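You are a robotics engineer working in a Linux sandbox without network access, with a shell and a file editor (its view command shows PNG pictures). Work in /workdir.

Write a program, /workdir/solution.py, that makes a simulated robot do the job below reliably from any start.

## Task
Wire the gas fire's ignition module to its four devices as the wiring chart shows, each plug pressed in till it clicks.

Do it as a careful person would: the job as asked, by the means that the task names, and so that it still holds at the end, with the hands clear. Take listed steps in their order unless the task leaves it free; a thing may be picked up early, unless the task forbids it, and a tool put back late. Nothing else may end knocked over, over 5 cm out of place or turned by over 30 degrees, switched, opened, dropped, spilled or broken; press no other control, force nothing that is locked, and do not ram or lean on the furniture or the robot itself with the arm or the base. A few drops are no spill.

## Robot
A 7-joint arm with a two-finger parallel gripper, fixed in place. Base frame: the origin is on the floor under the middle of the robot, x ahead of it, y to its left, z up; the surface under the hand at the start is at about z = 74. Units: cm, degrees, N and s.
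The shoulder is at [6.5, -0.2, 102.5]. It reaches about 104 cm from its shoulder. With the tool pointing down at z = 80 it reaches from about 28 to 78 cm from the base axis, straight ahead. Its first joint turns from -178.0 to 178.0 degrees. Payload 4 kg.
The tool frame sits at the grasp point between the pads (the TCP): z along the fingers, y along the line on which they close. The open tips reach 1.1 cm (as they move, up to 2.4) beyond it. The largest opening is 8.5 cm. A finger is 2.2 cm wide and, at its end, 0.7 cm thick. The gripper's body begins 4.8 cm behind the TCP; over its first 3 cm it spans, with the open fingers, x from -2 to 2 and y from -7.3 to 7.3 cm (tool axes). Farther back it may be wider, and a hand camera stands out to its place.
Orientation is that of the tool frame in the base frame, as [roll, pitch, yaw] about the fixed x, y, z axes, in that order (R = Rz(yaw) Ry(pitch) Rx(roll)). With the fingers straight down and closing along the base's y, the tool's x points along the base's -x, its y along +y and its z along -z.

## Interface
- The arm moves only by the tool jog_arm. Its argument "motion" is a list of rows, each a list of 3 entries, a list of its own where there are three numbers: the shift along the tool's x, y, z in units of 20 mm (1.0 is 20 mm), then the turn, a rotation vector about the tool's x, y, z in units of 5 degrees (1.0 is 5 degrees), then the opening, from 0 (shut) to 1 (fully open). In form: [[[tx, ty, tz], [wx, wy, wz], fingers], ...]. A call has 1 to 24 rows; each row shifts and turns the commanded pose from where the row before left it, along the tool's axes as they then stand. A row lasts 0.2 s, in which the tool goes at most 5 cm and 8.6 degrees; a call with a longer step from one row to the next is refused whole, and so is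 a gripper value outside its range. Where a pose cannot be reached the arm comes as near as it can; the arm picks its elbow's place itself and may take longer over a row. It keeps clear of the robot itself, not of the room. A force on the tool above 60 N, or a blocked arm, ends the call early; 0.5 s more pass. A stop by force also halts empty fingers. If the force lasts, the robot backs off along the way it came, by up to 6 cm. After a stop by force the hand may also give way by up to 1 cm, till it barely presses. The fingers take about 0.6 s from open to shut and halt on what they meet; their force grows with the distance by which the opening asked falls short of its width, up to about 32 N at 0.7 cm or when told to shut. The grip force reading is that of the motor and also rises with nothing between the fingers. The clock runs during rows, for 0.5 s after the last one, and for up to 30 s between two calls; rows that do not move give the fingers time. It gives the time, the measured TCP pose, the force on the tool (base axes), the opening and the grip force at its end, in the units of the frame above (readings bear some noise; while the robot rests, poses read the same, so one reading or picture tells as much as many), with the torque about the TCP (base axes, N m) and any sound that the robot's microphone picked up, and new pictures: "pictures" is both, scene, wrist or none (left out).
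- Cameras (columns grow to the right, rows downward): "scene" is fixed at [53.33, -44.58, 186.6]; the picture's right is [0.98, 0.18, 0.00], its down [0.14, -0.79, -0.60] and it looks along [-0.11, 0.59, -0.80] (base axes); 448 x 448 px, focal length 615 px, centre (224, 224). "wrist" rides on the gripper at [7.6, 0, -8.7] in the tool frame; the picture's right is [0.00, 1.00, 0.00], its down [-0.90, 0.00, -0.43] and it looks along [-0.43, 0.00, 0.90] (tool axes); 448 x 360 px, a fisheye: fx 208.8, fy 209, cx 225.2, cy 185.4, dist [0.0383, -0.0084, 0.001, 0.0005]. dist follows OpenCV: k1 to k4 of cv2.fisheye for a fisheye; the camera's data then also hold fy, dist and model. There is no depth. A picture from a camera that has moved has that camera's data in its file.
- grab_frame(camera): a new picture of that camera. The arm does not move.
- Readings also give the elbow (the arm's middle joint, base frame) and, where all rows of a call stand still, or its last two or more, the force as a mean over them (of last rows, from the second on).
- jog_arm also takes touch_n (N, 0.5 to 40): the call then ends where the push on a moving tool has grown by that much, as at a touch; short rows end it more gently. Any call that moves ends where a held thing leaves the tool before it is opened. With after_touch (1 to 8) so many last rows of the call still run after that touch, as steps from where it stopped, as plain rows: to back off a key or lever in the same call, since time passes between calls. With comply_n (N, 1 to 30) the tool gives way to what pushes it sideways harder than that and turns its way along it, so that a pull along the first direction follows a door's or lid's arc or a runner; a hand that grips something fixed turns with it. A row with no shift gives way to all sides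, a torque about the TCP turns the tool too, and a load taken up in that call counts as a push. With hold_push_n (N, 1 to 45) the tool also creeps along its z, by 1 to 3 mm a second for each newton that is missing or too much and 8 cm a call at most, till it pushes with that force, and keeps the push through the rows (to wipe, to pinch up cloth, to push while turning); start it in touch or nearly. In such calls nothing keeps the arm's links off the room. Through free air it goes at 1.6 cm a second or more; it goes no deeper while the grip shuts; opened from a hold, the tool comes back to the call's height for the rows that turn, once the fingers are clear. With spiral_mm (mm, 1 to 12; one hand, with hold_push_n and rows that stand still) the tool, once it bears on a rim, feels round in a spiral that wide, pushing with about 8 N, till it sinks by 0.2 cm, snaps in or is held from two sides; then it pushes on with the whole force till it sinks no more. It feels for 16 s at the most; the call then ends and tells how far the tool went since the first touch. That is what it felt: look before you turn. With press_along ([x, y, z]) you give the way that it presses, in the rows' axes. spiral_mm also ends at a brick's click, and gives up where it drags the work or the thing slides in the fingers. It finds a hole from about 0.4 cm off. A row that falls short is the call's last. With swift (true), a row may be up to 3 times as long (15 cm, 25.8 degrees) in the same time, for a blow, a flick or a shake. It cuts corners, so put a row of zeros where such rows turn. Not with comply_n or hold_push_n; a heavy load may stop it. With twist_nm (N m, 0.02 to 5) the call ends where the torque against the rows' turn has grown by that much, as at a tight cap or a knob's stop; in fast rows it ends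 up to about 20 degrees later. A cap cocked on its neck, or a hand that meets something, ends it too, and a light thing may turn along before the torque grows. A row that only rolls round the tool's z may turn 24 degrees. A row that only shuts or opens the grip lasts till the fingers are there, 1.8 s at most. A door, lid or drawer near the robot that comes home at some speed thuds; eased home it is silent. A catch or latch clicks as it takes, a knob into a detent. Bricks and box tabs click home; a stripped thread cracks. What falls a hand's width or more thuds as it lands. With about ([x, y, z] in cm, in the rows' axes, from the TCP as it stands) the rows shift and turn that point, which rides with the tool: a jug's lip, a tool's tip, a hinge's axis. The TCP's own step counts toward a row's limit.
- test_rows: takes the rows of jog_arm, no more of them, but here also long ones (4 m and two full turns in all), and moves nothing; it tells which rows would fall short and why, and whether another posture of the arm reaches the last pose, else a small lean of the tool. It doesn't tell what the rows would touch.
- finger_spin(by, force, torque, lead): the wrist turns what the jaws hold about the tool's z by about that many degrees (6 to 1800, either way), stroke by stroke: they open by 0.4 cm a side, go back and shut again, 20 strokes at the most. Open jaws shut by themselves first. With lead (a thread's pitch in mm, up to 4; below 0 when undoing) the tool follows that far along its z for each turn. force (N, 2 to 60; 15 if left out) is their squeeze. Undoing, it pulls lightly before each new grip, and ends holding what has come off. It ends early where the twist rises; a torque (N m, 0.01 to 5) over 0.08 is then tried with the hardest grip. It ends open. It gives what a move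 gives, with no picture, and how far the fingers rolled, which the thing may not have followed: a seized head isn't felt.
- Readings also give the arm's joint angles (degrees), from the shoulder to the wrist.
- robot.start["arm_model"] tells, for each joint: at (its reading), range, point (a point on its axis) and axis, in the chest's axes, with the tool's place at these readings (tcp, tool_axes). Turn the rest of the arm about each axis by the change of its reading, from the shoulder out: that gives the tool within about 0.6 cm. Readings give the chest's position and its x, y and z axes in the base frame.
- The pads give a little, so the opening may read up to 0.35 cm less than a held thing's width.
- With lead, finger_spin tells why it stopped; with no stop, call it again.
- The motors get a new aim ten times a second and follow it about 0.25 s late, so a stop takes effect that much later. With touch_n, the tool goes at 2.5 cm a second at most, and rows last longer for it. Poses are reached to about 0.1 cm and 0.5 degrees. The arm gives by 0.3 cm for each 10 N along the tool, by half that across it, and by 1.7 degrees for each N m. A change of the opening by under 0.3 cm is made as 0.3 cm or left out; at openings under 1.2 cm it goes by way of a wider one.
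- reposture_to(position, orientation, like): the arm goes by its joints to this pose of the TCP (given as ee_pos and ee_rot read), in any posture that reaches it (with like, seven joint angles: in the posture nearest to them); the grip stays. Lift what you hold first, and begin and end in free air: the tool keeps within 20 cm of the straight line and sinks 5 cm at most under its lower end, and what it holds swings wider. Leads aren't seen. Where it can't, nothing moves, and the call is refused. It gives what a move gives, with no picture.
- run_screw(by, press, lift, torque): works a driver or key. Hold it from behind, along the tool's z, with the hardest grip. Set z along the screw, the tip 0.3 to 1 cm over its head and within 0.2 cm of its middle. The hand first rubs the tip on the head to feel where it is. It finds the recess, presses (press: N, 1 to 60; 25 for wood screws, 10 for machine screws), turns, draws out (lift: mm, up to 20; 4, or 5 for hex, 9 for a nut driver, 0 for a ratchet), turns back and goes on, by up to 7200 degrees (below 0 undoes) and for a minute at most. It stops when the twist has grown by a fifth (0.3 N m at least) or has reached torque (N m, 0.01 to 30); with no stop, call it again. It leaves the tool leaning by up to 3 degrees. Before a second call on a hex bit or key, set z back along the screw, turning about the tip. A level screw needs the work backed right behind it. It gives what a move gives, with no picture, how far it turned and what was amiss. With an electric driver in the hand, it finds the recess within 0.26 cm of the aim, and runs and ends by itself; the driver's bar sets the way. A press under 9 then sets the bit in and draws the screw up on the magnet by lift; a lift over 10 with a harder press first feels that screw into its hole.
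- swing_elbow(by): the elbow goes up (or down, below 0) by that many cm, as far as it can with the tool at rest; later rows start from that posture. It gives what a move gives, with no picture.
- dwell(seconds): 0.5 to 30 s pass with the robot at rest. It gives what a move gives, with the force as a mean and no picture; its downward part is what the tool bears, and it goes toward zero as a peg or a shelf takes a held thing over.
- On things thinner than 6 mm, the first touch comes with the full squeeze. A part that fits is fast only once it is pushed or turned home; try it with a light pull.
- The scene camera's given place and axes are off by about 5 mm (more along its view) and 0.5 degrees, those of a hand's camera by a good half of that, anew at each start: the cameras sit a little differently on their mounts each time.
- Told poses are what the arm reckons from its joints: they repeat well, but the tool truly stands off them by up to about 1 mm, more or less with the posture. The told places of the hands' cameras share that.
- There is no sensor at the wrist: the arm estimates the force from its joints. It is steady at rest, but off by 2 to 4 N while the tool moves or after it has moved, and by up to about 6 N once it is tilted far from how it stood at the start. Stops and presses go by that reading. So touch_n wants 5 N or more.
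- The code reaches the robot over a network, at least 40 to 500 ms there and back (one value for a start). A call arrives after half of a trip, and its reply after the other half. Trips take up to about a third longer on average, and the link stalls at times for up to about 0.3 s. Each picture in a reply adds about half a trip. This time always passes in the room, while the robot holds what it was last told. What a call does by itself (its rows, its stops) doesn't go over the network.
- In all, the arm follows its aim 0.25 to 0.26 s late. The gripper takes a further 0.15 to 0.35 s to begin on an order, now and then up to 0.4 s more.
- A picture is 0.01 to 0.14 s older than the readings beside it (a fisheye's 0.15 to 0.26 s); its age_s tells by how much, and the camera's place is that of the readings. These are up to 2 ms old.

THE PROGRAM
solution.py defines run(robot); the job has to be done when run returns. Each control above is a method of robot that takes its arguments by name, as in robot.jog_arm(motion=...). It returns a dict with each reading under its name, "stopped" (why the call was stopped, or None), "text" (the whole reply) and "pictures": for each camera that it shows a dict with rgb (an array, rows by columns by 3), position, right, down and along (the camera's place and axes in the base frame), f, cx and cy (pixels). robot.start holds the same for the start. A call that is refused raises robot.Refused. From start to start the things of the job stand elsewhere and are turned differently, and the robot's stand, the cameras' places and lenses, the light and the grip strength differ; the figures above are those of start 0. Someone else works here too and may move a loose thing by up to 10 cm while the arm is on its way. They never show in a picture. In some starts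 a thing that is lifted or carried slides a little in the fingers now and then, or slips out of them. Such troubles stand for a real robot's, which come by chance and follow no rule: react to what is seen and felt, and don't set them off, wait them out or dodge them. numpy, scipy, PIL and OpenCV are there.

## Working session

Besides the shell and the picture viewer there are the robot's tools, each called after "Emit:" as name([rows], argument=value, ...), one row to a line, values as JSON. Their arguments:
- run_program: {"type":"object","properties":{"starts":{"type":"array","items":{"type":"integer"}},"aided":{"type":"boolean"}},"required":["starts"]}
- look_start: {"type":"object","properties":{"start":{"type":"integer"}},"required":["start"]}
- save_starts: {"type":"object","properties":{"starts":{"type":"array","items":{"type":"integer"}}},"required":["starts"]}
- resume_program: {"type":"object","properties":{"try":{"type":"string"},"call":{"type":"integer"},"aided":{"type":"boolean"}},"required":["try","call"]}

Start 0 reads:
time: 0.0
ee_pos: [18.73, 41.96, 106.96]
ee_rot: [180.0, 0.0, 180.0]
contact_force: [0.0, 0.0, 0.0]
torque: [0.0, 0.0, 0.0]
gripper_width: 8.52
grip_force: 0.0
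joint angles: [72.6, 17.7, -0.4, 80.8, 0.1, 81.5, 106.9]
elbow: [10.32, 11.99, 142.62]
chest position: [-0.01, -0.01, 102.49]
chest axes: [[1.0, 0.0002, 0.0], [-0.0002, 1.0, 0.0], [0.0, 0.0, 1.0]]
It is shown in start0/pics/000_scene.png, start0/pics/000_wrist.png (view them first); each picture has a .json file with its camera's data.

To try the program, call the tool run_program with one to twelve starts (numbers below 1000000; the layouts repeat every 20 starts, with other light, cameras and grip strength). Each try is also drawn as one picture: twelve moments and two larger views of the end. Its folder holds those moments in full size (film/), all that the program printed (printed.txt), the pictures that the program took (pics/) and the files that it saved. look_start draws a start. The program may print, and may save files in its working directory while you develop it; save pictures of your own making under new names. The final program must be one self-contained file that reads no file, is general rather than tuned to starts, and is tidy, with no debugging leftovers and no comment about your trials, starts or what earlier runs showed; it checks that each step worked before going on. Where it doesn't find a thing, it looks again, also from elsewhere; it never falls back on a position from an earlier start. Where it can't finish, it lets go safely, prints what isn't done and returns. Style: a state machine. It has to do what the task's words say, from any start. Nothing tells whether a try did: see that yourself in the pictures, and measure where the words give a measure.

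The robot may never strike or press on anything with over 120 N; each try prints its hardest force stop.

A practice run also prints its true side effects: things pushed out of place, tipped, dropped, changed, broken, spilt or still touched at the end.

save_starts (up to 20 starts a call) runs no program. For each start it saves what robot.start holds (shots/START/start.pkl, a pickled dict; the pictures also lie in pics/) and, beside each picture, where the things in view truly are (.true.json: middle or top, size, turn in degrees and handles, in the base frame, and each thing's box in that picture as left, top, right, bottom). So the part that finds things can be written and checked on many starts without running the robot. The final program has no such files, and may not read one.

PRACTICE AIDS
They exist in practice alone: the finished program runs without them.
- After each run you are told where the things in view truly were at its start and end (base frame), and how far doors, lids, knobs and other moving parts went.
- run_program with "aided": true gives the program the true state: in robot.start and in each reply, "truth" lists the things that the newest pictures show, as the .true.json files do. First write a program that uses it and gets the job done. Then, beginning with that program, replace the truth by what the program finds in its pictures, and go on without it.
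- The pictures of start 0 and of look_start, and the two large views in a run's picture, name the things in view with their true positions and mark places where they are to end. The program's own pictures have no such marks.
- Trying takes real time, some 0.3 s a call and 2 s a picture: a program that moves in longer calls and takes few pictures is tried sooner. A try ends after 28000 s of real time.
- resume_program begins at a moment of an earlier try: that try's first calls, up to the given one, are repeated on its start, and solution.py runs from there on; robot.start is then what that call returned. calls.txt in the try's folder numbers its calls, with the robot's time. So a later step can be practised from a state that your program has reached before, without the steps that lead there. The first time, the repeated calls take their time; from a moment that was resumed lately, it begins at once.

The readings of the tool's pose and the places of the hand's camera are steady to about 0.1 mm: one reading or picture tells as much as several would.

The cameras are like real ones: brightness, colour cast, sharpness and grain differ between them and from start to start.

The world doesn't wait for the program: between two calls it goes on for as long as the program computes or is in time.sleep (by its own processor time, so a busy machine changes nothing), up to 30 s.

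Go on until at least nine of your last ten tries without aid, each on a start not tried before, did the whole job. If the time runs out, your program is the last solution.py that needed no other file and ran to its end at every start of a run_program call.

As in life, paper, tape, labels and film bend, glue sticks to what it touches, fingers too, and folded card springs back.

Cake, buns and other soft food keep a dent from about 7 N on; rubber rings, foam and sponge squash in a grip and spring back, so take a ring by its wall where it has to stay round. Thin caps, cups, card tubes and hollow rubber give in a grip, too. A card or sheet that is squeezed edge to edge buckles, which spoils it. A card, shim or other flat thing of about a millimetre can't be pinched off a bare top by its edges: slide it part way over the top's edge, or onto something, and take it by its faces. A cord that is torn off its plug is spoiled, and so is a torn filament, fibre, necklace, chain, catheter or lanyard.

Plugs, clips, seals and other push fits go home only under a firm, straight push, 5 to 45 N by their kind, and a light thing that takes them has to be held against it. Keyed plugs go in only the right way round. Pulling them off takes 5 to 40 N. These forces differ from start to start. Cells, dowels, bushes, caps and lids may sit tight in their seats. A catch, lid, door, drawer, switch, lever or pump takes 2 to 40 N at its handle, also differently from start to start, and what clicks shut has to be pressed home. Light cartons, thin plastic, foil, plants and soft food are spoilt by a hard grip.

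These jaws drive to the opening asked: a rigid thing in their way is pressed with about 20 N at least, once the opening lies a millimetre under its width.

```bash
cd /workdir; ls -laR . | head -50; cat start0/pics/*.json
```

```text
.:
total 16
drwxr-xr-x  4 agent agent 4096 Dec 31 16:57 .
drwxr-xr-x 22 root  root  4096 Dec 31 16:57 ..
drwxr-xr-x  2 agent agent 4096 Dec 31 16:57 pics
drwxr-xr-x  3 agent agent 4096 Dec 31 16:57 start0

./pics:
total 8
drwxr-xr-x 2 agent agent 4096 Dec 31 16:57 .
drwxr-xr-x 4 agent agent 4096 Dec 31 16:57 ..

./start0:
total 12
drwxr-xr-x 3 agent agent 4096 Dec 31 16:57 .
drwxr-xr-x 4 agent agent 4096 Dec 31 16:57 ..
drwxr-xr-x 2 agent agent 4096 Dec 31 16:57 pics

./start0/pics:
total 580
drwxr-xr-x 2 agent agent   4096 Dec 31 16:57 .
drwxr-xr-x 3 agent agent   4096 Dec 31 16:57 ..
-rw-r--r-- 1 agent agent    193 Jan  1  1970 000_scene.json
-rw-r--r-- 1 agent agent 351217 Jan  1  1970 000_scene.png
-rw-r--r-- 1 agent agent    268 Jan  1  1970 000_wrist.json
-rw-r--r-- 1 agent agent 224498 Jan  1  1970 000_wrist.png
{"position": [53.33, -44.58, 186.6], "right": [0.9841, 0.1775, 0.0], "down": [0.1415, -0.785, -0.6031], "along": [-0.107, 0.5936, -0.7976], "f": 615.4, "cx": 224.0, "cy": 224.0, "age_s": 0.111}{"position": [11.07, 42.02, 115.66], "right": [-0.0019, 1.0, -0.0006], "down": [0.9023, 0.002, 0.4311], "along": [0.4311, 0.0003, -0.9023], "f": 208.8, "cx": 225.2, "cy": 185.4, "fy": 209.0, "dist": [0.0383, -0.0084, 0.001, 0.0005], "model": "fisheye", "age_s": 0.214}
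```

View /workdir/start0/pics/000_scene.png

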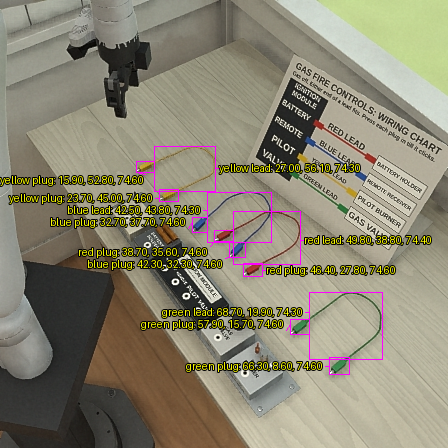

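View /workdir/start0/pics/000_wrist.png

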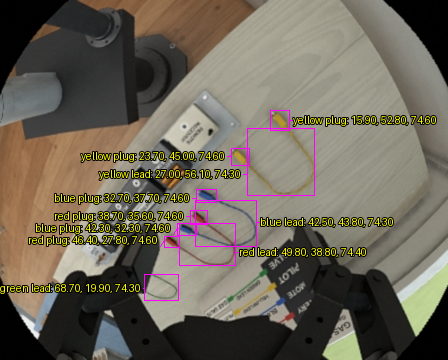

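Emit:
save_starts(starts=[0,1,2,3,4,5,6,7,8,9,10,11,12,13,14,15,16,17,18,19])

```text
shots/0: start.pkl, pics/000_scene.true.json, pics/000_wrist.true.json
shots/1: start.pkl, pics/000_scene.true.json, pics/000_wrist.true.json
shots/2: start.pkl, pics/000_scene.true.json, pics/000_wrist.true.json
shots/3: start.pkl, pics/000_scene.true.json, pics/000_wrist.true.json
shots/4: start.pkl, pics/000_scene.true.json, pics/000_wrist.true.json
shots/5: start.pkl, pics/000_scene.true.json, pics/000_wrist.true.json
shots/6: start.pkl, pics/000_scene.true.json, pics/000_wrist.true.json
shots/7: start.pkl, pics/000_scene.true.json, pics/000_wrist.true.json
shots/8: start.pkl, pics/000_scene.true.json, pics/000_wrist.true.json
shots/9: start.pkl, pics/000_scene.true.json, pics/000_wrist.true.json
shots/10: start.pkl, pics/000_scene.true.json, pics/000_wrist.true.json
shots/11: start.pkl, pics/000_scene.true.json, pics/000_wrist.true.json
shots/12: start.pkl, pics/000_scene.true.json, pics/000_wrist.true.json
shots/13: start.pkl, pics/000_scene.true.json, pics/000_wrist.true.json
shots/14: start.pkl, pics/000_scene.true.json, pics/000_wrist.true.json
shots/15: start.pkl, pics/000_scene.true.json, pics/000_wrist.true.json
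shots/16: start.pkl, pics/000_scene.true.json, pics/000_wrist.true.json
shots/17: start.pkl, pics/000_scene.true.json, pics/000_wrist.true.json
shots/18: start.pkl, pics/000_scene.true.json, pics/000_wrist.true.json
shots/19: start.pkl, pics/000_scene.true.json, pics/000_wrist.true.json
```

Emit:
look_start(start=1)

```text
time: 0.0
ee_pos: [21.55, 40.61, 104.94]
ee_rot: [-179.9, 0.0, -180.0]
contact_force: [0.0, 0.0, 0.0]
torque: [0.0, 0.0, 0.0]
gripper_width: 8.53
grip_force: 0.1
joint angles: [66.8, 17.8, -2.8, 84.5, 0.9, 77.8, 110.3]
elbow: [11.5, 11.6, 142.59]
chest position: [0.0, -0.01, 102.49]
chest axes: [[1.0, 0.0002, 0.0], [-0.0002, 1.0, 0.0], [0.0, 0.0, 1.0]]
pictures: runs/002_start1/pics/000_scene.png, runs/002_start1/pics/000_wrist.png
```

```bash
cd /workdir; ls -R shots/0 runs; cat shots/0/pics/000_scene.true.json; echo; cat shots/0/pics/000_wrist.true.json; python3 -c "
import pickle
d=pickle.load(open('shots/0/start.pkl','rb'))
for k,v in d.items():
    if k=='pictures':
        for c,p in v.items(): print(c,{a:(b if a!='rgb' else b.shape) for a,b in p.items()})
    else: print(k,v)
"; nproc; free -g; python3 -V; pip list 2>/dev/null
```

```text
runs:
002_start1

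runs/002_start1:
pics

runs/002_start1/pics:
000_scene.json
000_scene.png
000_wrist.json
000_wrist.png

shots/0:
pics
start.pkl

shots/0/pics:
000_scene.json
000_scene.png
000_scene.true.json
000_wrist.json
000_wrist.png
000_wrist.true.json
{"time_s": 0.0, "things": [{"name": "red lead", "centre": [49.8, 38.8, 74.4], "corners": [[48.0, 29.4, 74.6], [55.4, 39.9, 74.2], [49.6, 44.4, 74.5], [40.3, 37.2, 74.6]], "top_z": 74.6, "box": [233, 211, 300, 264]}, {"name": "red plug", "centre": [38.7, 35.6, 74.6], "size": [1.3, 1.3, 5.0], "yaw": -45.0, "tilt": 90, "foot_top_z": [74.0, 75.3], "box": [214, 230, 233, 241]}, {"name": "red plug", "centre": [46.4, 27.8, 74.6], "size": [1.3, 1.3, 5.0], "yaw": -45.0, "tilt": 90, "foot_top_z": [74.0, 75.3], "box": [243, 263, 262, 276]}, {"name": "blue lead", "centre": [42.5, 43.8, 74.3], "corners": [[43.4, 34.3, 74.6], [47.9, 45.5, 74.2], [42.0, 49.5, 74.2], [33.8, 39.7, 74.6]], "top_z": 74.6, "box": [207, 192, 271, 242]}, {"name": "blue plug", "centre": [32.7, 37.7, 74.6], "size": [1.3, 1.3, 5.0], "yaw": -29.0, "tilt": 90, "foot_top_z": [74.0, 75.3], "box": [192, 217, 207, 232]}, {"name": "blue plug", "centre": [42.3, 32.3, 74.6], "size": [1.3, 1.3, 5.0], "yaw": -29.0, "tilt": 90, "foot_top_z": [74.0, 75.3], "box": [229, 242, 245, 257]}, {"name": "yellow lead", "centre": [27.0, 56.1, 74.3], "corners": [[25.3, 46.6, 74.6], [32.7, 55.4, 74.2], [27.3, 62.0, 74.2], [17.5, 54.4, 74.6]], "top_z": 74.6, "box": [154, 146, 215, 191]}, {"name": "yellow plug", "centre": [15.9, 52.8, 74.6], "size": [1.3, 1.3, 5.0], "yaw": -45.0, "tilt": 90, "foot_top_z": [74.0, 75.3], "box": [136, 161, 154, 172]}, {"name": "yellow plug", "centre": [23.7, 45.0, 74.6], "size": [1.3, 1.3, 5.0], "yaw": -45.0, "tilt": 90, "foot_top_z": [74.0, 75.3], "box": [159, 189, 178, 201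]}, {"name": "green lead", "centre": [68.7, 19.9, 74.3], "corners": [[67.7, 10.3, 74.6], [74.1, 21.3, 74.2], [68.4, 25.9, 74.2], [59.4, 17.4, 74.6]], "top_z": 74.6, "box": [309, 292, 382, 359]}, {"name": "green plug", "centre": [57.9, 15.7, 74.6], "size": [1.3, 1.3, 5.0], "yaw": -41.0, "tilt": 90, "foot_top_z": [74.0, 75.3], "box": [290, 319, 309, 334]}, {"name": "green plug", "centre": [66.3, 8.6, 74.6], "size": [1.3, 1.3, 5.0], "yaw": -41.0, "tilt": 90, "foot_top_z": [74.0, 75.3], "box": [329, 357, 349, 374]}]}
{"time_s": 0.0, "things": [{"name": "red lead", "centre": [49.8, 38.8, 74.4], "corners": [[48.0, 29.4, 74.6], [55.4, 39.9, 74.2], [49.6, 44.4, 74.5], [40.3, 37.2, 74.6]], "top_z": 74.6, "box": [179, 223, 235, 265]}, {"name": "red plug", "centre": [38.7, 35.6, 74.6], "size": [1.3, 1.3, 5.0], "yaw": -45.0, "tilt": 90, "foot_top_z": [74.0, 75.3], "box": [190, 210, 207, 224]}, {"name": "red plug", "centre": [46.4, 27.8, 74.6], "size": [1.3, 1.3, 5.0], "yaw": -45.0, "tilt": 90, "foot_top_z": [74.0, 75.3], "box": [164, 236, 179, 247]}, {"name": "blue lead", "centre": [42.5, 43.8, 74.3], "corners": [[43.4, 34.3, 74.6], [47.9, 45.5, 74.2], [42.0, 49.5, 74.2], [33.8, 39.7, 74.6]], "top_z": 74.6, "box": [195, 200, 256, 246]}, {"name": "blue plug", "centre": [32.7, 37.7, 74.6], "size": [1.3, 1.3, 5.0], "yaw": -29.0, "tilt": 90, "foot_top_z": [74.0, 75.3], "box": [196, 189, 216, 202]}, {"name": "blue plug", "centre": [42.3, 32.3, 74.6], "size": [1.3, 1.3, 5.0], "yaw": -29.0, "tilt": 90, "foot_top_z": [74.0, 75.3], "box": [177, 223, 196, 235]}, {"name": "yellow lead", "centre": [27.0, 56.1, 74.3], "corners": [[25.3, 46.6, 74.6], [32.7, 55.4, 74.2], [27.3, 62.0, 74.2], [17.5, 54.4, 74.6]], "top_z": 74.6, "box": [247, 128, 314, 195]}, {"name": "yellow plug", "centre": [15.9, 52.8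, 74.6], "size": [1.3, 1.3, 5.0], "yaw": -45.0, "tilt": 90, "foot_top_z": [74.0, 75.3], "box": [270, 110, 289, 130]}, {"name": "yellow plug", "centre": [23.7, 45.0, 74.6], "size": [1.3, 1.3, 5.0], "yaw": -45.0, "tilt": 90, "foot_top_z": [74.0, 75.3], "box": [231, 148, 249, 165]}, {"name": "green lead", "centre": [68.7, 19.9, 74.3], "corners": [[67.7, 10.3, 74.6], [74.1, 21.3, 74.2], [68.4, 25.9, 74.2], [59.4, 17.4, 74.6]], "top_z": 74.6, "box": [144, 274, 178, 300]}, {"name": "green plug", "centre": [57.9, 15.7, 74.6], "size": [1.3, 1.3, 5.0], "yaw": -41.0, "tilt": 90, "foot_top_z": [74.0, 75.3]}, {"name": "green plug", "centre": [66.3, 8.6, 74.6], "size": [1.3, 1.3, 5.0], "yaw": -41.0, "tilt": 90, "foot_top_z": [74.0, 75.3]}]}stopped None
text time: 0.0
ee_pos: [18.73, 41.96, 106.96]
ee_rot: [180.0, 0.0, 180.0]
contact_force: [0.0, 0.0, 0.0]
torque: [0.0, 0.0, 0.0]
gripper_width: 8.52
grip_force: 0.0
joint angles: [72.6, 17.7, -0.4, 80.8, 0.1, 81.5, 106.9]
elbow: [10.32, 11.99, 142.62]
chest position: [-0.01, -0.01, 102.49]
chest axes: [[1.0, 0.0002, 0.0], [-0.0002, 1.0, 0.0], [0.0, 0.0, 1.0]]
time 0.0
ee_pos [18.73, 41.96, 106.96]
ee_rot [180.0, 0.0, 180.0]
contact_force [0.0, 0.0, 0.0]
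torque [0.0, 0.0, 0.0]
gripper_width 8.52
grip_force 0.0
joint angles [72.6, 17.7, -0.4, 80.8, 0.1, 81.5, 106.9]
elbow [10.32, 11.99, 142.62]
chest position [-0.01, -0.01, 102.49]
chest axes [[1.0, 0.0002, 0.0], [-0.0002, 1.0, 0.0], [0.0, 0.0, 1.0]]
scene {'position': array([ 53.33, -44.58, 186.6 ]), 'right': array([0.9841, 0.1775, 0.    ]), 'down': array([ 0.1415, -0.785 , -0.6031]), 'along': array([-0.107 ,  0.5936, -0.7976]), 'f': 615.4, 'cx': 224.0, 'cy': 224.0, 'age_s': 0.111, 'rgb': (448, 448, 3)}
wrist {'position': array([ 11.07,  42.02, 115.66]), 'right': array([-1.9e-03,  1.0e+00, -6.0e-04]), 'down': array([0.9023, 0.002 , 0.4311]), 'along': array([ 4.311e-01,  3.000e-04, -9.023e-01]), 'f': 208.8, 'cx': 225.2, 'cy': 185.4, 'fy': 209.0, 'dist': array([ 0.0383, -0.0084,  0.001 ,  0.0005]), 'model': 'fisheye', 'age_s': 0.214, 'rgb': (360, 448, 3)}
arm_model {'at': [72.63, 17.7, -0.45, 80.8, 0.14, 81.5, 106.92], 'range': [[-175.0, 175.0], [-126.0, 126.0], [-175.0, 175.0], [2.0, 145.0], [-175.0, 175.0], [-117.0, 117.0], [-175.0, 175.0]], 'point': [[6.0, 0.0, -12.84], [6.51, -0.16, 0.0], [9.03, 5.75, 20.04], [10.33, 12.05, 40.08], [15.72, 31.95, 37.0], [18.76, 41.98, 35.44], [18.74, 41.98, 18.69]], 'axis': [[0.0, 0.0, 1.0], [-0.9544, 0.2986, 0.0], [-0.0908, -0.2902, -0.9526], [-0.9566, 0.2915, 0.0024], [-0.288, -0.9461, 0.1479], [-0.9567, 0.2912, 0.0], [0.0001, 0.0001, 1.0]], 'slides': [False, False, False, False, False, False, False], 'tcp': [18.74, 41.98, 4.49], 'tool_axes': [[-1.0, 0.0002, 0.0001], [0.0002, 1.0, -0.0001], [-0.0001, -0.0001, -1.0]]}
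2
               total        used        free      shared  buff/cache   available
Mem:               3           0           3           0           0           3
Swap:              0           0           0
Python 3.13.15
```

View /workdir/runs/002_start1/pics/000_scene.png

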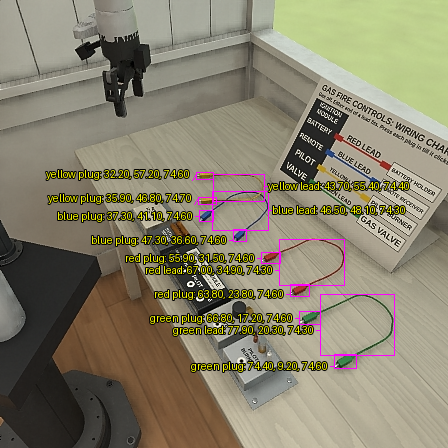

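```bash
cd /workdir; mkdir -p v; python3 -c "
import cv2, numpy as np, scipy, PIL
print(cv2.__version__, np.__version__, scipy.__version__, PIL.__version__)
for s in [0,1]:
    a=cv2.imread(f'shots/{s}/pics/000_scene.png'); cv2.imwrite(f'v/s{s}.png',cv2.resize(a,None,fx=3,fy=3,interpolation=cv2.INTER_CUBIC))
for k in range(0,20,10):
  ims=[cv2.imread(f'shots/{s}/pics/000_scene.png') for s in range(k,k+10)]
  ims+= [ims[0]*0]*2
  cv2.imwrite(f'v/all{k}.png',np.vstack([np.hstack(ims[i*4:i*4+4]) for i in range(3)]))
"; fc-list | head -20
```

```text
4.12.0 2.3.5 1.16.1 12.3.0bash: fc-list: command not found
```

View /workdir/v/s0.png

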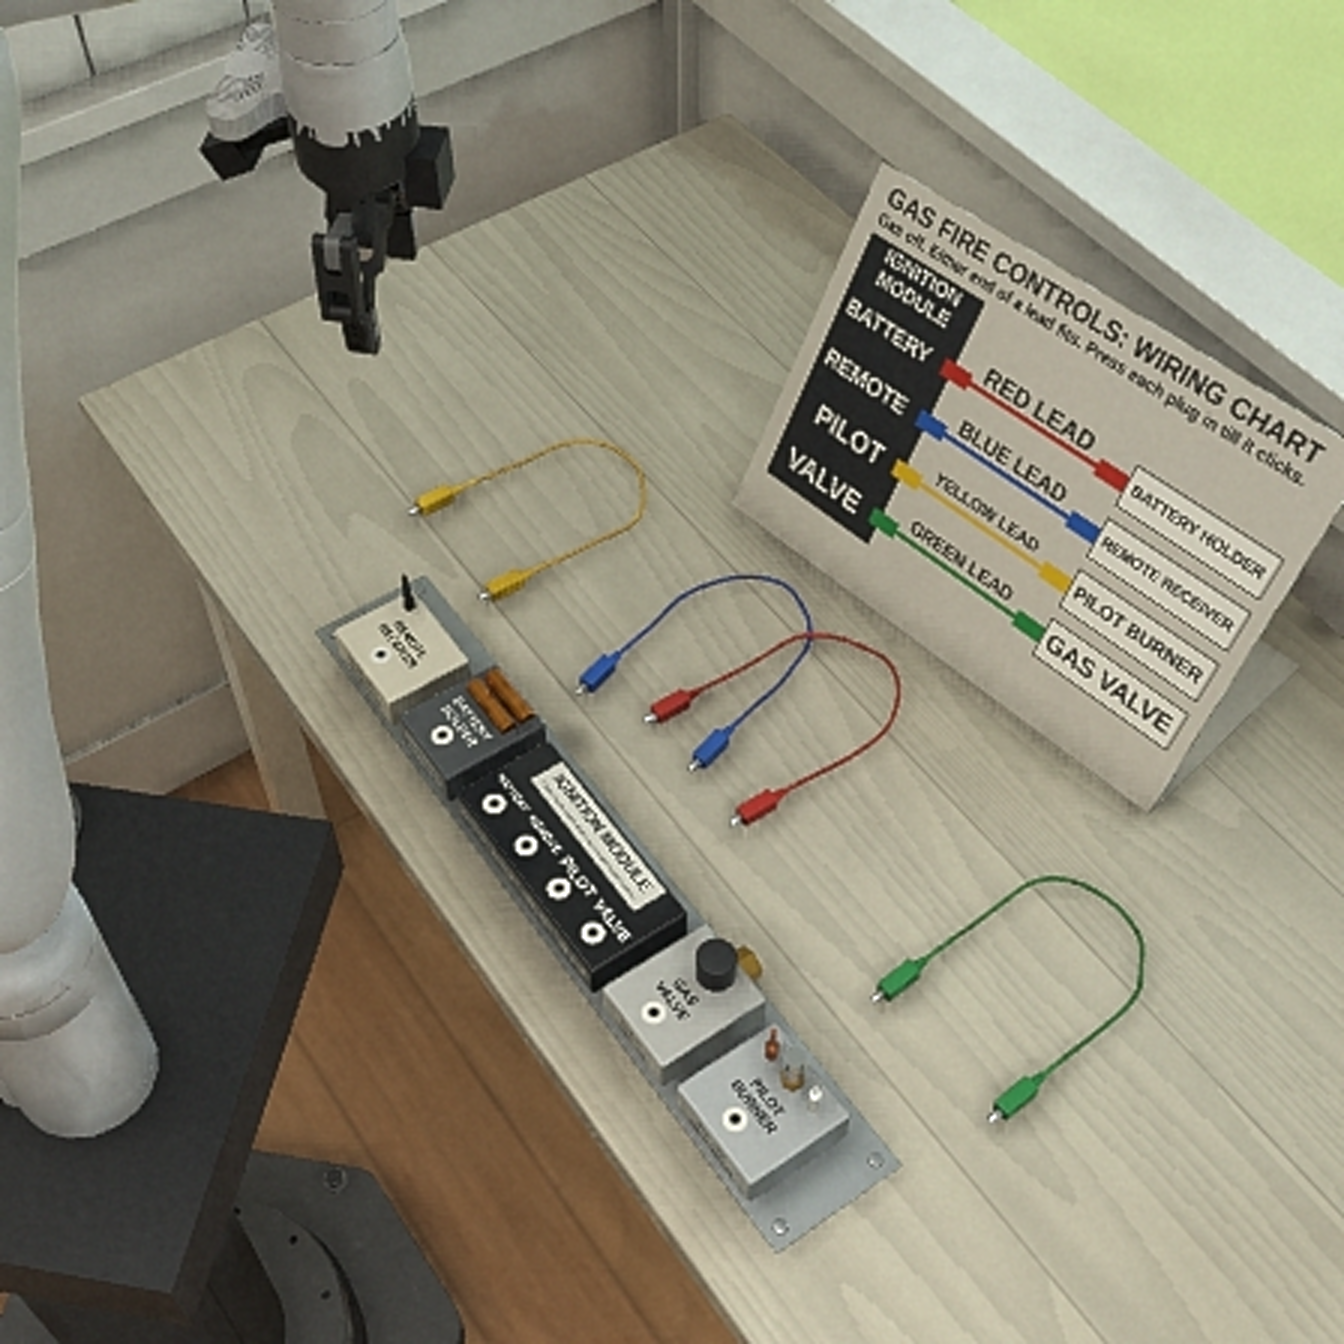

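View /workdir/v/all0.png

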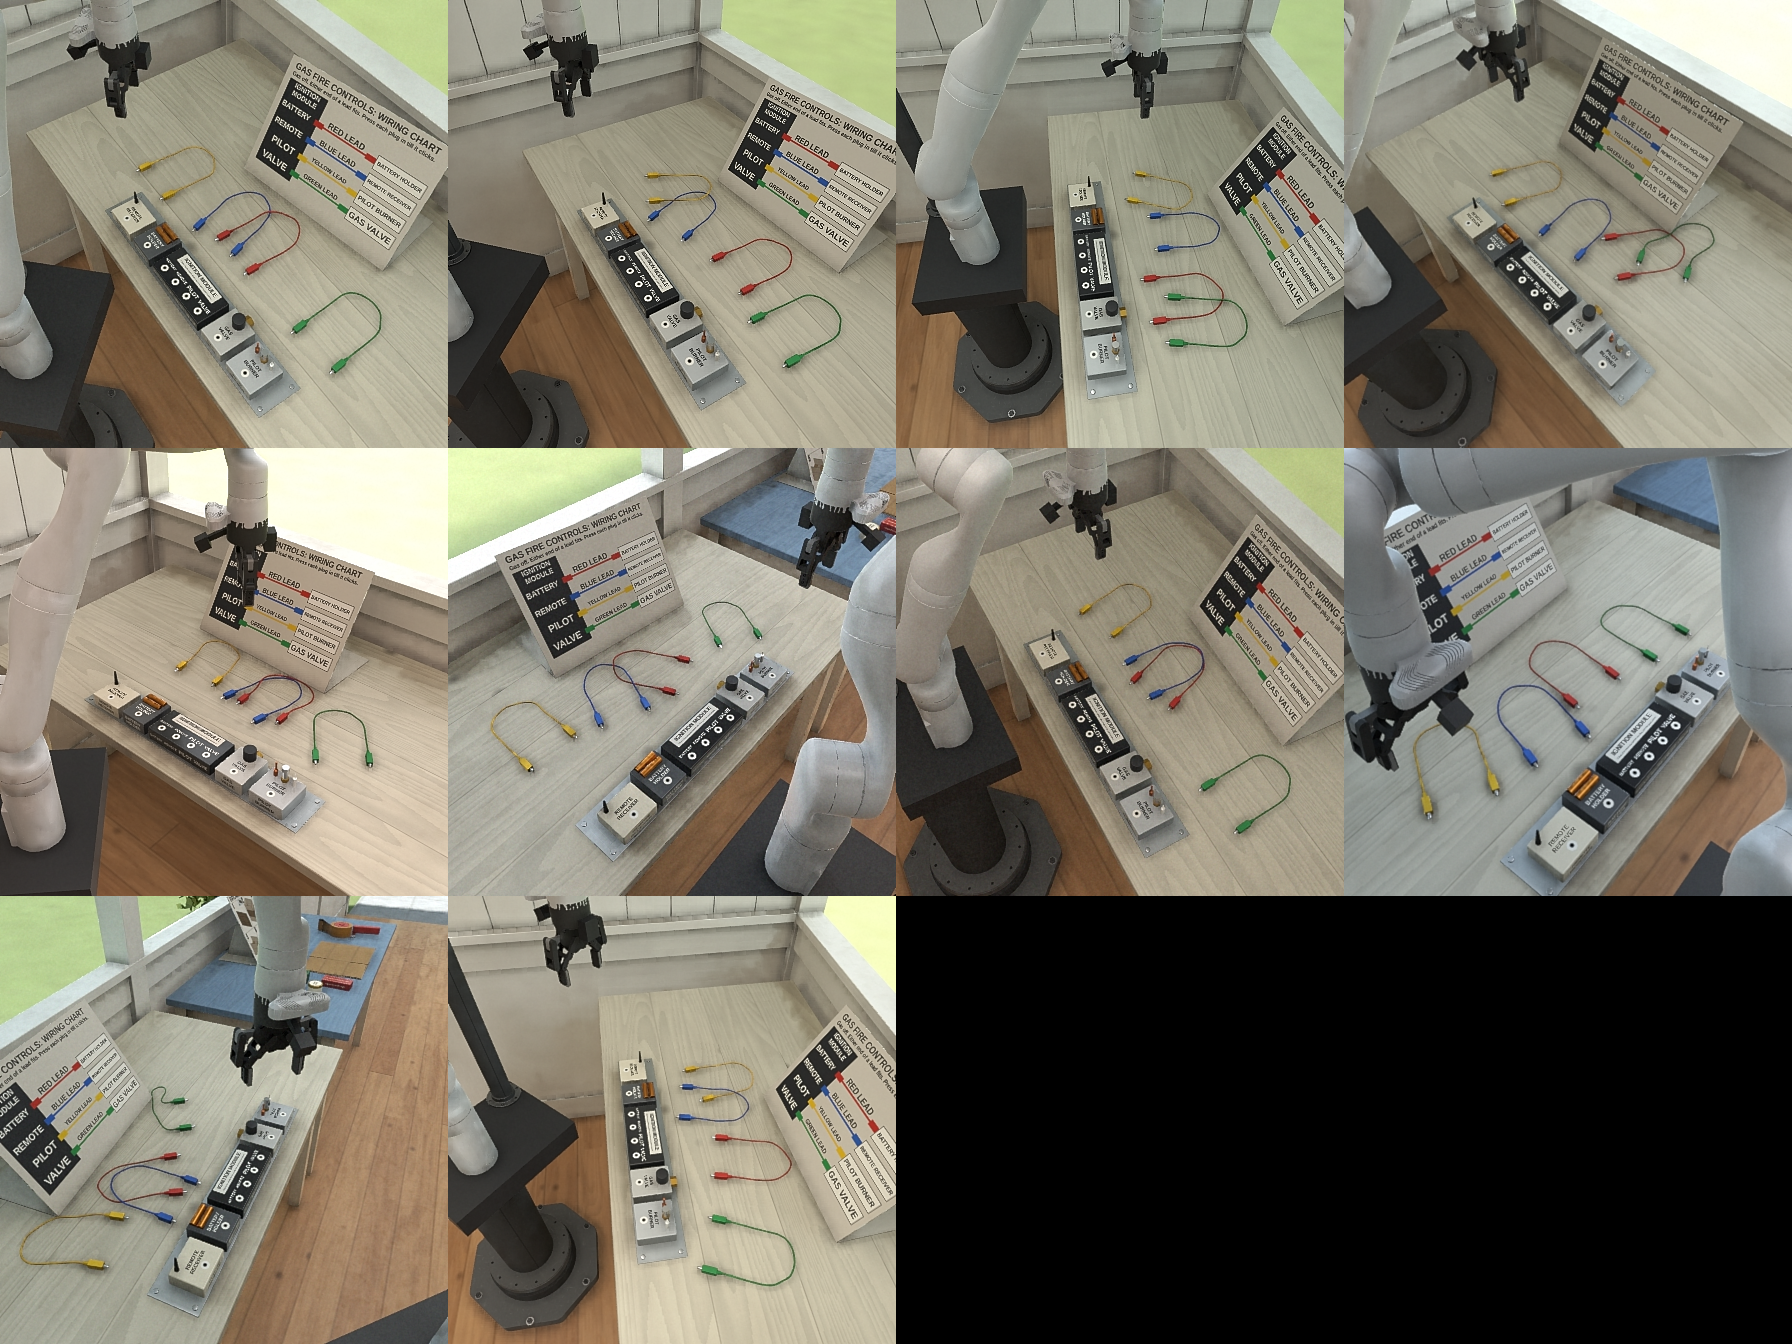

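View /workdir/v/all10.png

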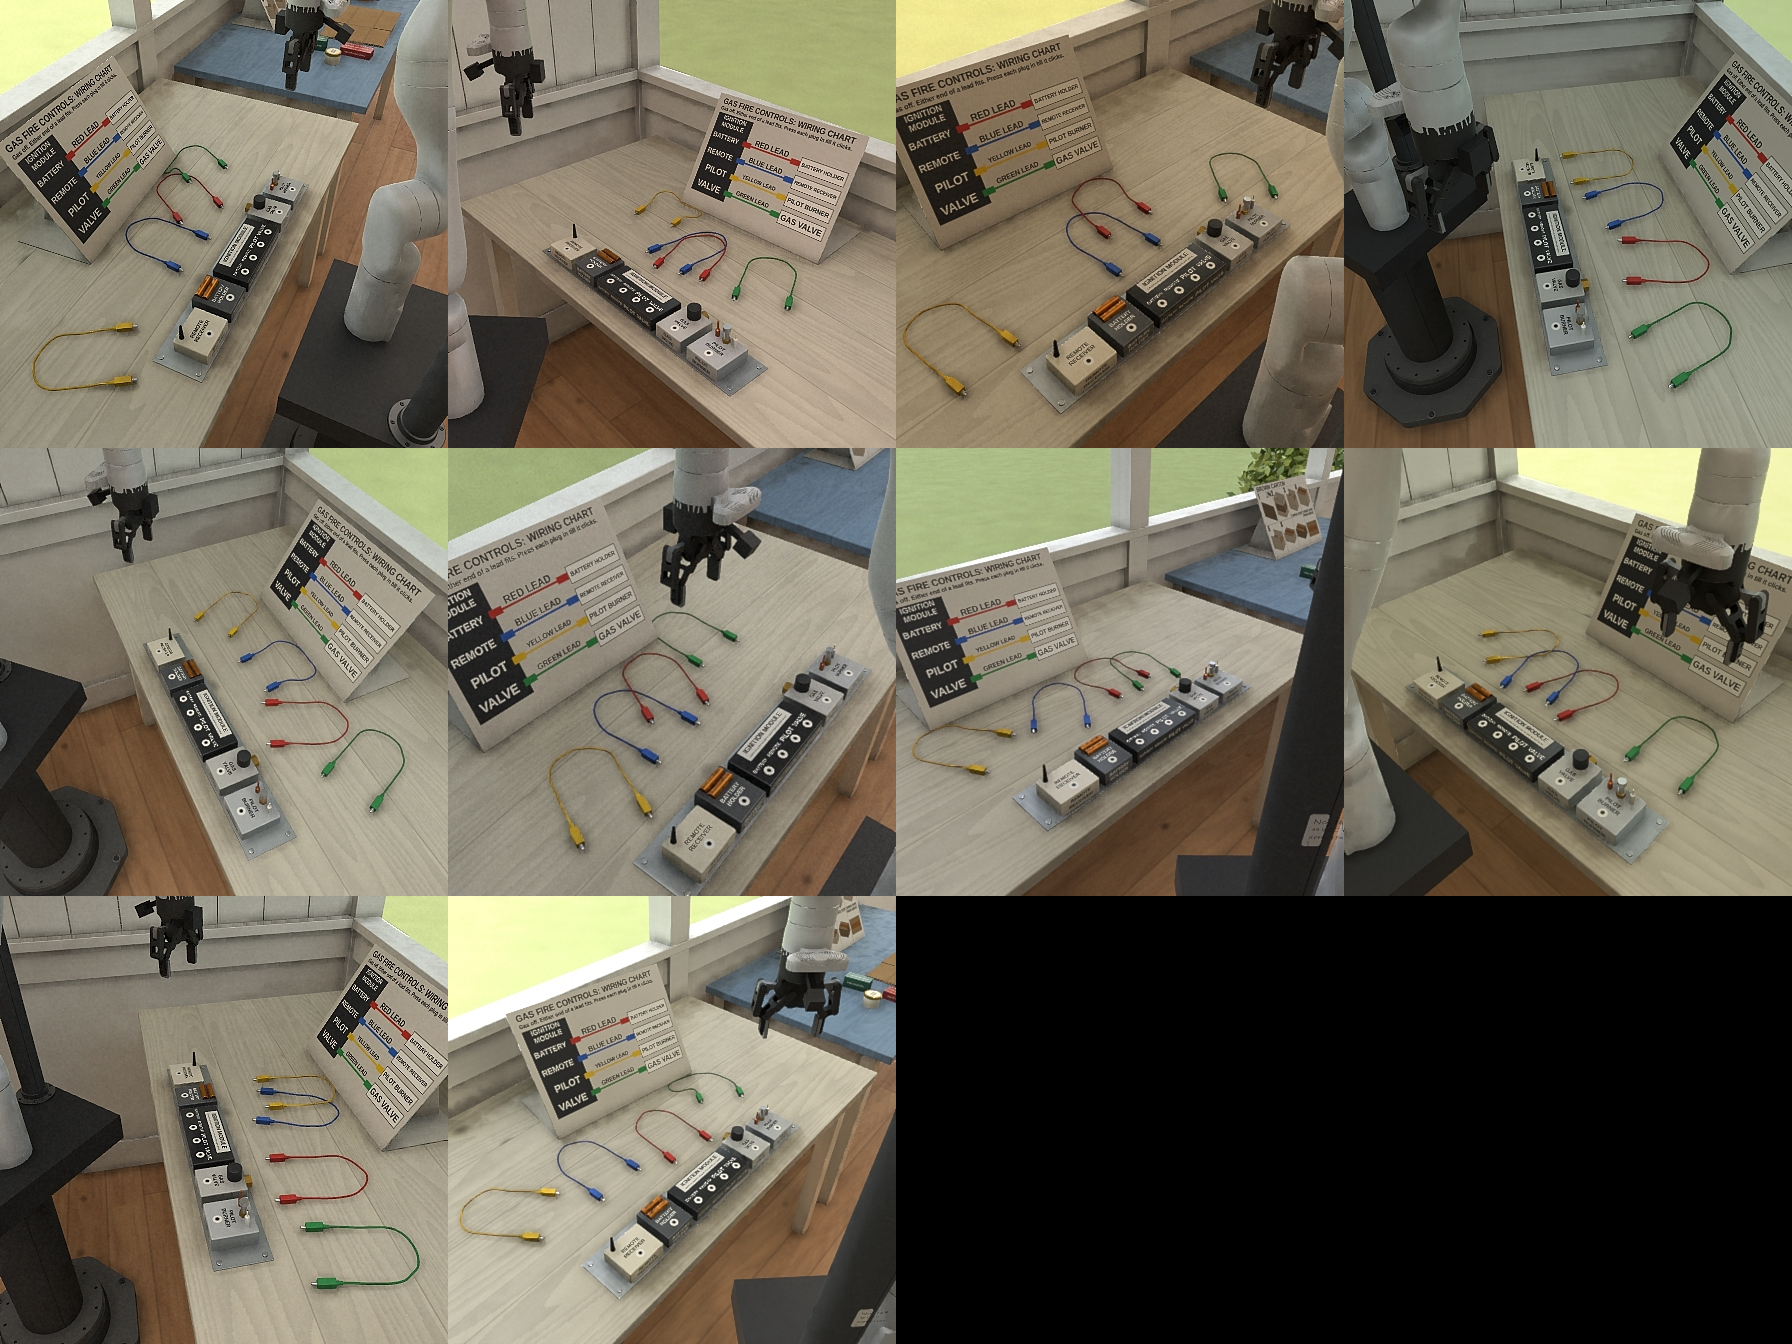

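```bash
cd /workdir; python3 -c "
import pickle,json,numpy as np
for s in range(20):
    d=pickle.load(open(f'shots/{s}/start.pkl','rb'))
    t=json.load(open(f'shots/{s}/pics/000_scene.true.json'))['things']
    print(s,d['ee_pos'],np.round(d['ee_rot']),'sh',d['arm_model']['point'][0],d['chest position'],'cam',d['pictures']['scene']['position'],d['pictures']['scene']['f'],d['pictures']['wrist']['f'])
    print('    ',[(x['name'][0],*x['centre'],x.get('yaw')) for x in t if 'plug' in x['name']][::2])
"
```

```text
0 [18.73, 41.96, 106.96] [180.   0. 180.] sh [6.0, 0.0, -12.84] [-0.01, -0.01, 102.49] cam [ 53.33 -44.58 186.6 ] 615.4 208.8
     [('r', 38.7, 35.6, 74.6, -45.0), ('b', 32.7, 37.7, 74.6, -29.0), ('y', 15.9, 52.8, 74.6, -45.0), ('g', 57.9, 15.7, 74.6, -41.0)]
1 [21.55, 40.61, 104.94] [-180.    0. -180.] sh [6.0, 0.0, -12.84] [0.0, -0.01, 102.49] cam [ 62.17 -35.18 149.41] 428.9 208.8
     [('r', 55.9, 31.5, 74.6, -45.0), ('b', 37.3, 41.1, 74.6, -24.0), ('y', 32.2, 57.2, 74.6, -70.0), ('g', 66.8, 17.2, 74.6, -46.0)]
2 [50.3, 20.65, 99.15] [180.   0. 180.] sh [6.0, 0.0, -12.84] [-0.0, -0.0, 102.47] cam [ 31.99 -62.59 155.68] 389.7 208.8
     [('r', 46.7, -15.1, 74.6, -90.0), ('b', 52.1, 4.1, 74.6, -91.0), ('y', 51.2, 20.7, 74.6, -112.0), ('g', 51.3, -20.9, 74.6, -102.0)]
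3 [51.81, 5.08, 101.63] [-180.    0.  180.] sh [6.0, 0.0, -12.84] [0.01, -0.01, 102.47] cam [  8.37 -61.76 159.76] 427.8 208.8
     [('r', 55.1, -26.7, 74.6, -119.0), ('b', 44.6, -14.6, 74.6, -82.0), ('y', 47.4, 8.2, 74.6, -109.0), ('g', 56.2, -35.3, 74.6, -66.0)]
4 [46.08, 28.75, 106.82] [180.   0. 180.] sh [6.0, 0.0, -12.84] [-0.0, -0.01, 102.48] cam [ 33.53 -76.84 163.91] 615.4 208.8
     [('r', 46.9, 35.0, 74.6, -44.0), ('b', 43.8, 37.0, 74.6, -58.0), ('y', 32.9, 49.4, 74.6, -39.0), ('g', 59.9, 14.9, 74.6, -10.0)]
5 [29.93, -38.76, 102.93] [180.   0. 180.] sh [6.0, 0.0, -12.84] [-0.01, 0.01, 102.47] cam [  2.02  36.27 153.11] 451.0 208.8
     [('r', 47.4, -15.2, 74.6, -68.0), ('b', 53.4, 1.1, 74.6, -114.0), ('y', 55.9, 18.2, 74.6, -90.0), ('g', 49.3, -36.1, 74.6, -123.0)]
6 [45.29, 8.16, 105.53] [180.   0. 180.] sh [6.0, 0.0, -12.84] [0.01, 0.01, 102.47] cam [  4.39 -80.31 188.61] 615.4 208.8
     [('r', 48.2, -7.1, 74.6, -67.0), ('b', 49.6, -2.0, 74.6, -83.0), ('y', 47.3, 17.8, 74.6, -72.0), ('g', 47.9, -37.8, 74.6, -84.0)]
7 [46.98, 12.09, 100.52] [-180.    0.  180.] sh [6.0, 0.0, -12.84] [-0.01, 0.01, 102.49] cam [  8.53  32.   153.12] 550.0 208.8
     [('r', 50.6, -21.0, 74.6, -99.0), ('b', 47.9, -6.6, 74.6, -107.0), ('y', 54.3, 10.8, 74.6, -119.0), ('g', 45.7, -40.7, 74.6, -95.0)]
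8 [48.99, 12.7, 104.35] [-180.    0.  180.] sh [6.0, 0.0, -12.84] [-0.01, 0.01, 102.48] cam [ -6.14  43.94 147.14] 435.0 208.8
     [('r', 54.6, 30.5, 74.6, -17.0), ('b', 49.0, 34.4, 74.6, -45.0), ('y', 43.5, 49.0, 74.6, -31.0), ('g', 73.6, 22.3, 74.6, -9.0)]
9 [13.43, 35.16, 108.42] [180.   0. 180.] sh [6.0, 0.0, -12.84] [-0.02, 0.01, 102.49] cam [ 76.38 -17.33 154.01] 409.2 208.8
     [('r', 49.1, 39.0, 74.6, -59.0), ('b', 32.5, 48.5, 74.6, -59.0), ('y', 29.1, 54.7, 74.6, -38.0), ('g', 60.3, 20.3, 74.6, -68.0)]
10 [34.05, -30.93, 104.83] [-180.    0.  180.] sh [6.0, 0.0, -12.84] [-0.0, -0.0, 102.48] cam [  8.99  59.43 150.97] 472.8 208.8
     [('r', 53.1, -9.4, 74.6, -124.0), ('b', 46.5, 4.2, 74.6, -96.0), ('y', 41.4, 30.6, 74.6, -58.0), ('g', 58.5, -23.7, 74.6, -123.0)]
11 [10.5, 41.67, 107.73] [-180.    0.  180.] sh [6.0, 0.0, -12.84] [-0.01, 0.01, 102.48] cam [ 46.4  -72.21 153.6 ] 615.4 208.8
     [('r', 37.4, 41.2, 74.6, -26.0), ('b', 36.0, 46.9, 74.6, -50.0), ('y', 31.0, 64.7, 74.6, -31.0), ('g', 54.4, 31.1, 74.6, -15.0)]
12 [33.44, -31.58, 105.13] [-180.    0. -180.] sh [6.0, 0.0, -12.84] [0.0, 0.0, 102.48] cam [ -6.57  42.92 147.42] 552.1 208.8
     [('r', 53.0, -10.7, 74.6, -92.0), ('b', 44.3, -5.1, 74.6, -87.0), ('y', 43.3, 28.5, 74.6, -82.0), ('g', 44.2, -37.0, 74.6, -128.0)]
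13 [44.35, -9.79, 105.78] [ 180.    0. -180.] sh [6.0, 0.0, -12.84] [-0.0, 0.02, 102.48] cam [ 81.1  -39.55 148.49] 459.9 208.8
     [('r', 55.8, 23.5, 74.6, -56.0), ('b', 41.3, 31.5, 74.6, -30.0), ('y', 28.1, 41.6, 74.6, -42.0), ('g', 68.1, 4.6, 74.6, -25.0)]
14 [24.74, 42.96, 100.37] [-180.    0. -180.] sh [6.0, 0.0, -12.84] [-0.01, -0.0, 102.49] cam [ 72.66 -32.09 156.4 ] 447.4 208.8
     [('r', 60.8, 31.0, 74.6, -68.0), ('b', 50.9, 42.3, 74.6, -37.0), ('y', 34.0, 52.7, 74.6, -15.0), ('g', 76.2, 18.4, 74.6, -22.0)]
15 [51.85, -16.29, 99.26] [-180.    0.  180.] sh [6.0, 0.0, -12.84] [-0.01, 0.0, 102.47] cam [  9.21  44.36 148.31] 561.9 208.8
     [('r', 55.6, -8.2, 74.7, -115.0), ('b', 49.2, -1.2, 74.6, -90.0), ('y', 48.0, 17.0, 74.6, -113.0), ('g', 57.6, -25.3, 74.6, -95.0)]
16 [52.88, -12.45, 98.88] [-180.    0. -180.] sh [6.0, 0.0, -12.84] [-0.01, -0.01, 102.49] cam [-29.62  30.52 134.87] 472.5 208.8
     [('r', 59.1, 31.5, 74.6, -39.0), ('b', 47.0, 48.1, 74.6, -81.0), ('y', 33.9, 56.2, 74.6, -14.0), ('g', 62.5, 26.2, 74.6, -58.0)]
17 [44.27, -31.51, 104.78] [-180.    0.  180.] sh [6.0, 0.0, -12.84] [0.01, -0.01, 102.48] cam [ -5.93 -55.12 140.87] 495.5 208.8
     [('r', 47.2, 4.7, 74.6, -104.0), ('b', 44.5, 10.1, 74.6, -72.0), ('y', 53.9, 27.2, 74.6, -125.0), ('g', 46.4, -22.1, 74.6, -88.0)]
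18 [19.38, 41.69, 102.2] [ 180.    0. -180.] sh [6.0, 0.0, -12.84] [0.0, -0.01, 102.48] cam [ 83.44 -39.37 142.75] 507.5 208.8
     [('r', 52.1, 27.6, 74.6, -52.0), ('b', 39.4, 46.4, 74.6, -64.0), ('y', 36.0, 50.4, 74.6, -47.0), ('g', 65.6, 15.7, 74.6, -55.0)]
19 [44.79, 10.34, 107.51] [ 180.   -0. -180.] sh [6.0, 0.0, -12.84] [0.01, 0.0, 102.47] cam [-27.65  35.62 150.52] 475.5 208.8
     [('r', 46.5, 31.4, 74.6, -52.0), ('b', 36.6, 47.1, 74.6, -43.0), ('y', 26.8, 58.6, 74.6, -9.0), ('g', 67.6, 22.6, 74.6, -79.0)]
```

```bash
cd /workdir; mkdir -p dev; cat > dev/lib0.py <<'EOF'
import numpy as np, cv2, pickle, json
from scipy.spatial.transform import Rotation as Rot

def unit(v):
    v=np.asarray(v,float); return v/np.linalg.norm(v)
def cam_axes(c): return np.array([c['right'],c['down'],c['along']],float)
def project(c,P):
    q=(np.asarray(P,float)-np.asarray(c['position']))@cam_axes(c).T
    if 'dist' not in c:
        return np.stack([c['cx']+c['f']*q[...,0]/q[...,2],c['cy']+c['f']*q[...,1]/q[...,2]],-1)
    r=np.hypot(q[...,0],q[...,1])+1e-9; t=np.arctan2(r,q[...,2]); k=c['dist']; t2=t*t
    d=t*(1+t2*(k[0]+t2*(k[1]+t2*(k[2]+t2*k[3]))))/r
    return np.stack([c['cx']+c['f']*d*q[...,0],c['cy']+c['fy']*d*q[...,1]],-1)
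def ray(c,uv):
    uv=np.asarray(uv,float)
    x=(uv[...,0]-c['cx'])/c['f']; y=(uv[...,1]-c['cy'])/c.get('fy',c['f'])
    if 'dist' not in c: q=np.stack([x,y,np.ones_like(x)],-1)
    else:
        d=np.hypot(x,y)+1e-9; t=d.copy(); k=c['dist']
        for _ in range(8):
            t2=t*t; t=d/(1+t2*(k[0]+t2*(k[1]+t2*(k[2]+t2*k[3]))))
        q=np.stack([x/d*np.sin(t),y/d*np.sin(t),np.cos(t)],-1)
    q=q@cam_axes(c); return q/np.linalg.norm(q,axis=-1,keepdims=True)
def on_plane(c,uv,z):
    d=ray(c,uv); p=np.asarray(c['position'])
    return p+d*((z-p[2])/d[...,2])[...,None]
def topview(c,z,o,ex,ey,w,h,res):
    i,j=np.meshgrid(np.arange(w),np.arange(h))
    P=np.array([o[0],o[1],z])+i[...,None]*res*np.array([*ex,0])+j[...,None]*res*np.array([*ey,0])
    uv=project(c,P).astype(np.float32)
    return cv2.remap(c['rgb'],uv[...,0]-.5,uv[...,1]-.5,cv2.INTER_CUBIC)
def start(s): return pickle.load(open(f'/workdir/shots/{s}/start.pkl','rb'))
def loadpic(path):
    c=json.load(open(path.replace('.png','.json'))); c['rgb']=cv2.imread(path)[...,::-1].copy()
    for k in ('position','right','down','along','dist'):
        if k in c: c[k]=np.array(c[k])
    return c
def save(path,rgb): cv2.imwrite(path,np.ascontiguousarray(rgb[...,::-1]))
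EOF
python3 -c "
import sys; sys.path.insert(0,'dev')
from lib0 import *
ims=[]
for s in [0,2,3,8,11,12,14,17]:
    c=start(s)['pictures']['scene']
    im=topview(c,74,(100,75),(0,-1),(-1,0),467,367,0.3)
    for x in range(0,101,10):
        for y in range(-60,71,10):
            cv2.circle(im,(int((75-y)/.3),int((100-x)/.3)),1 if x or y else 4,(255,0,255),-1)
    ims.append(im)
save('v/a.png',np.vstack([np.hstack(ims[:4]),np.hstack(ims[4:])]))
"
```

```text
(no output)
```

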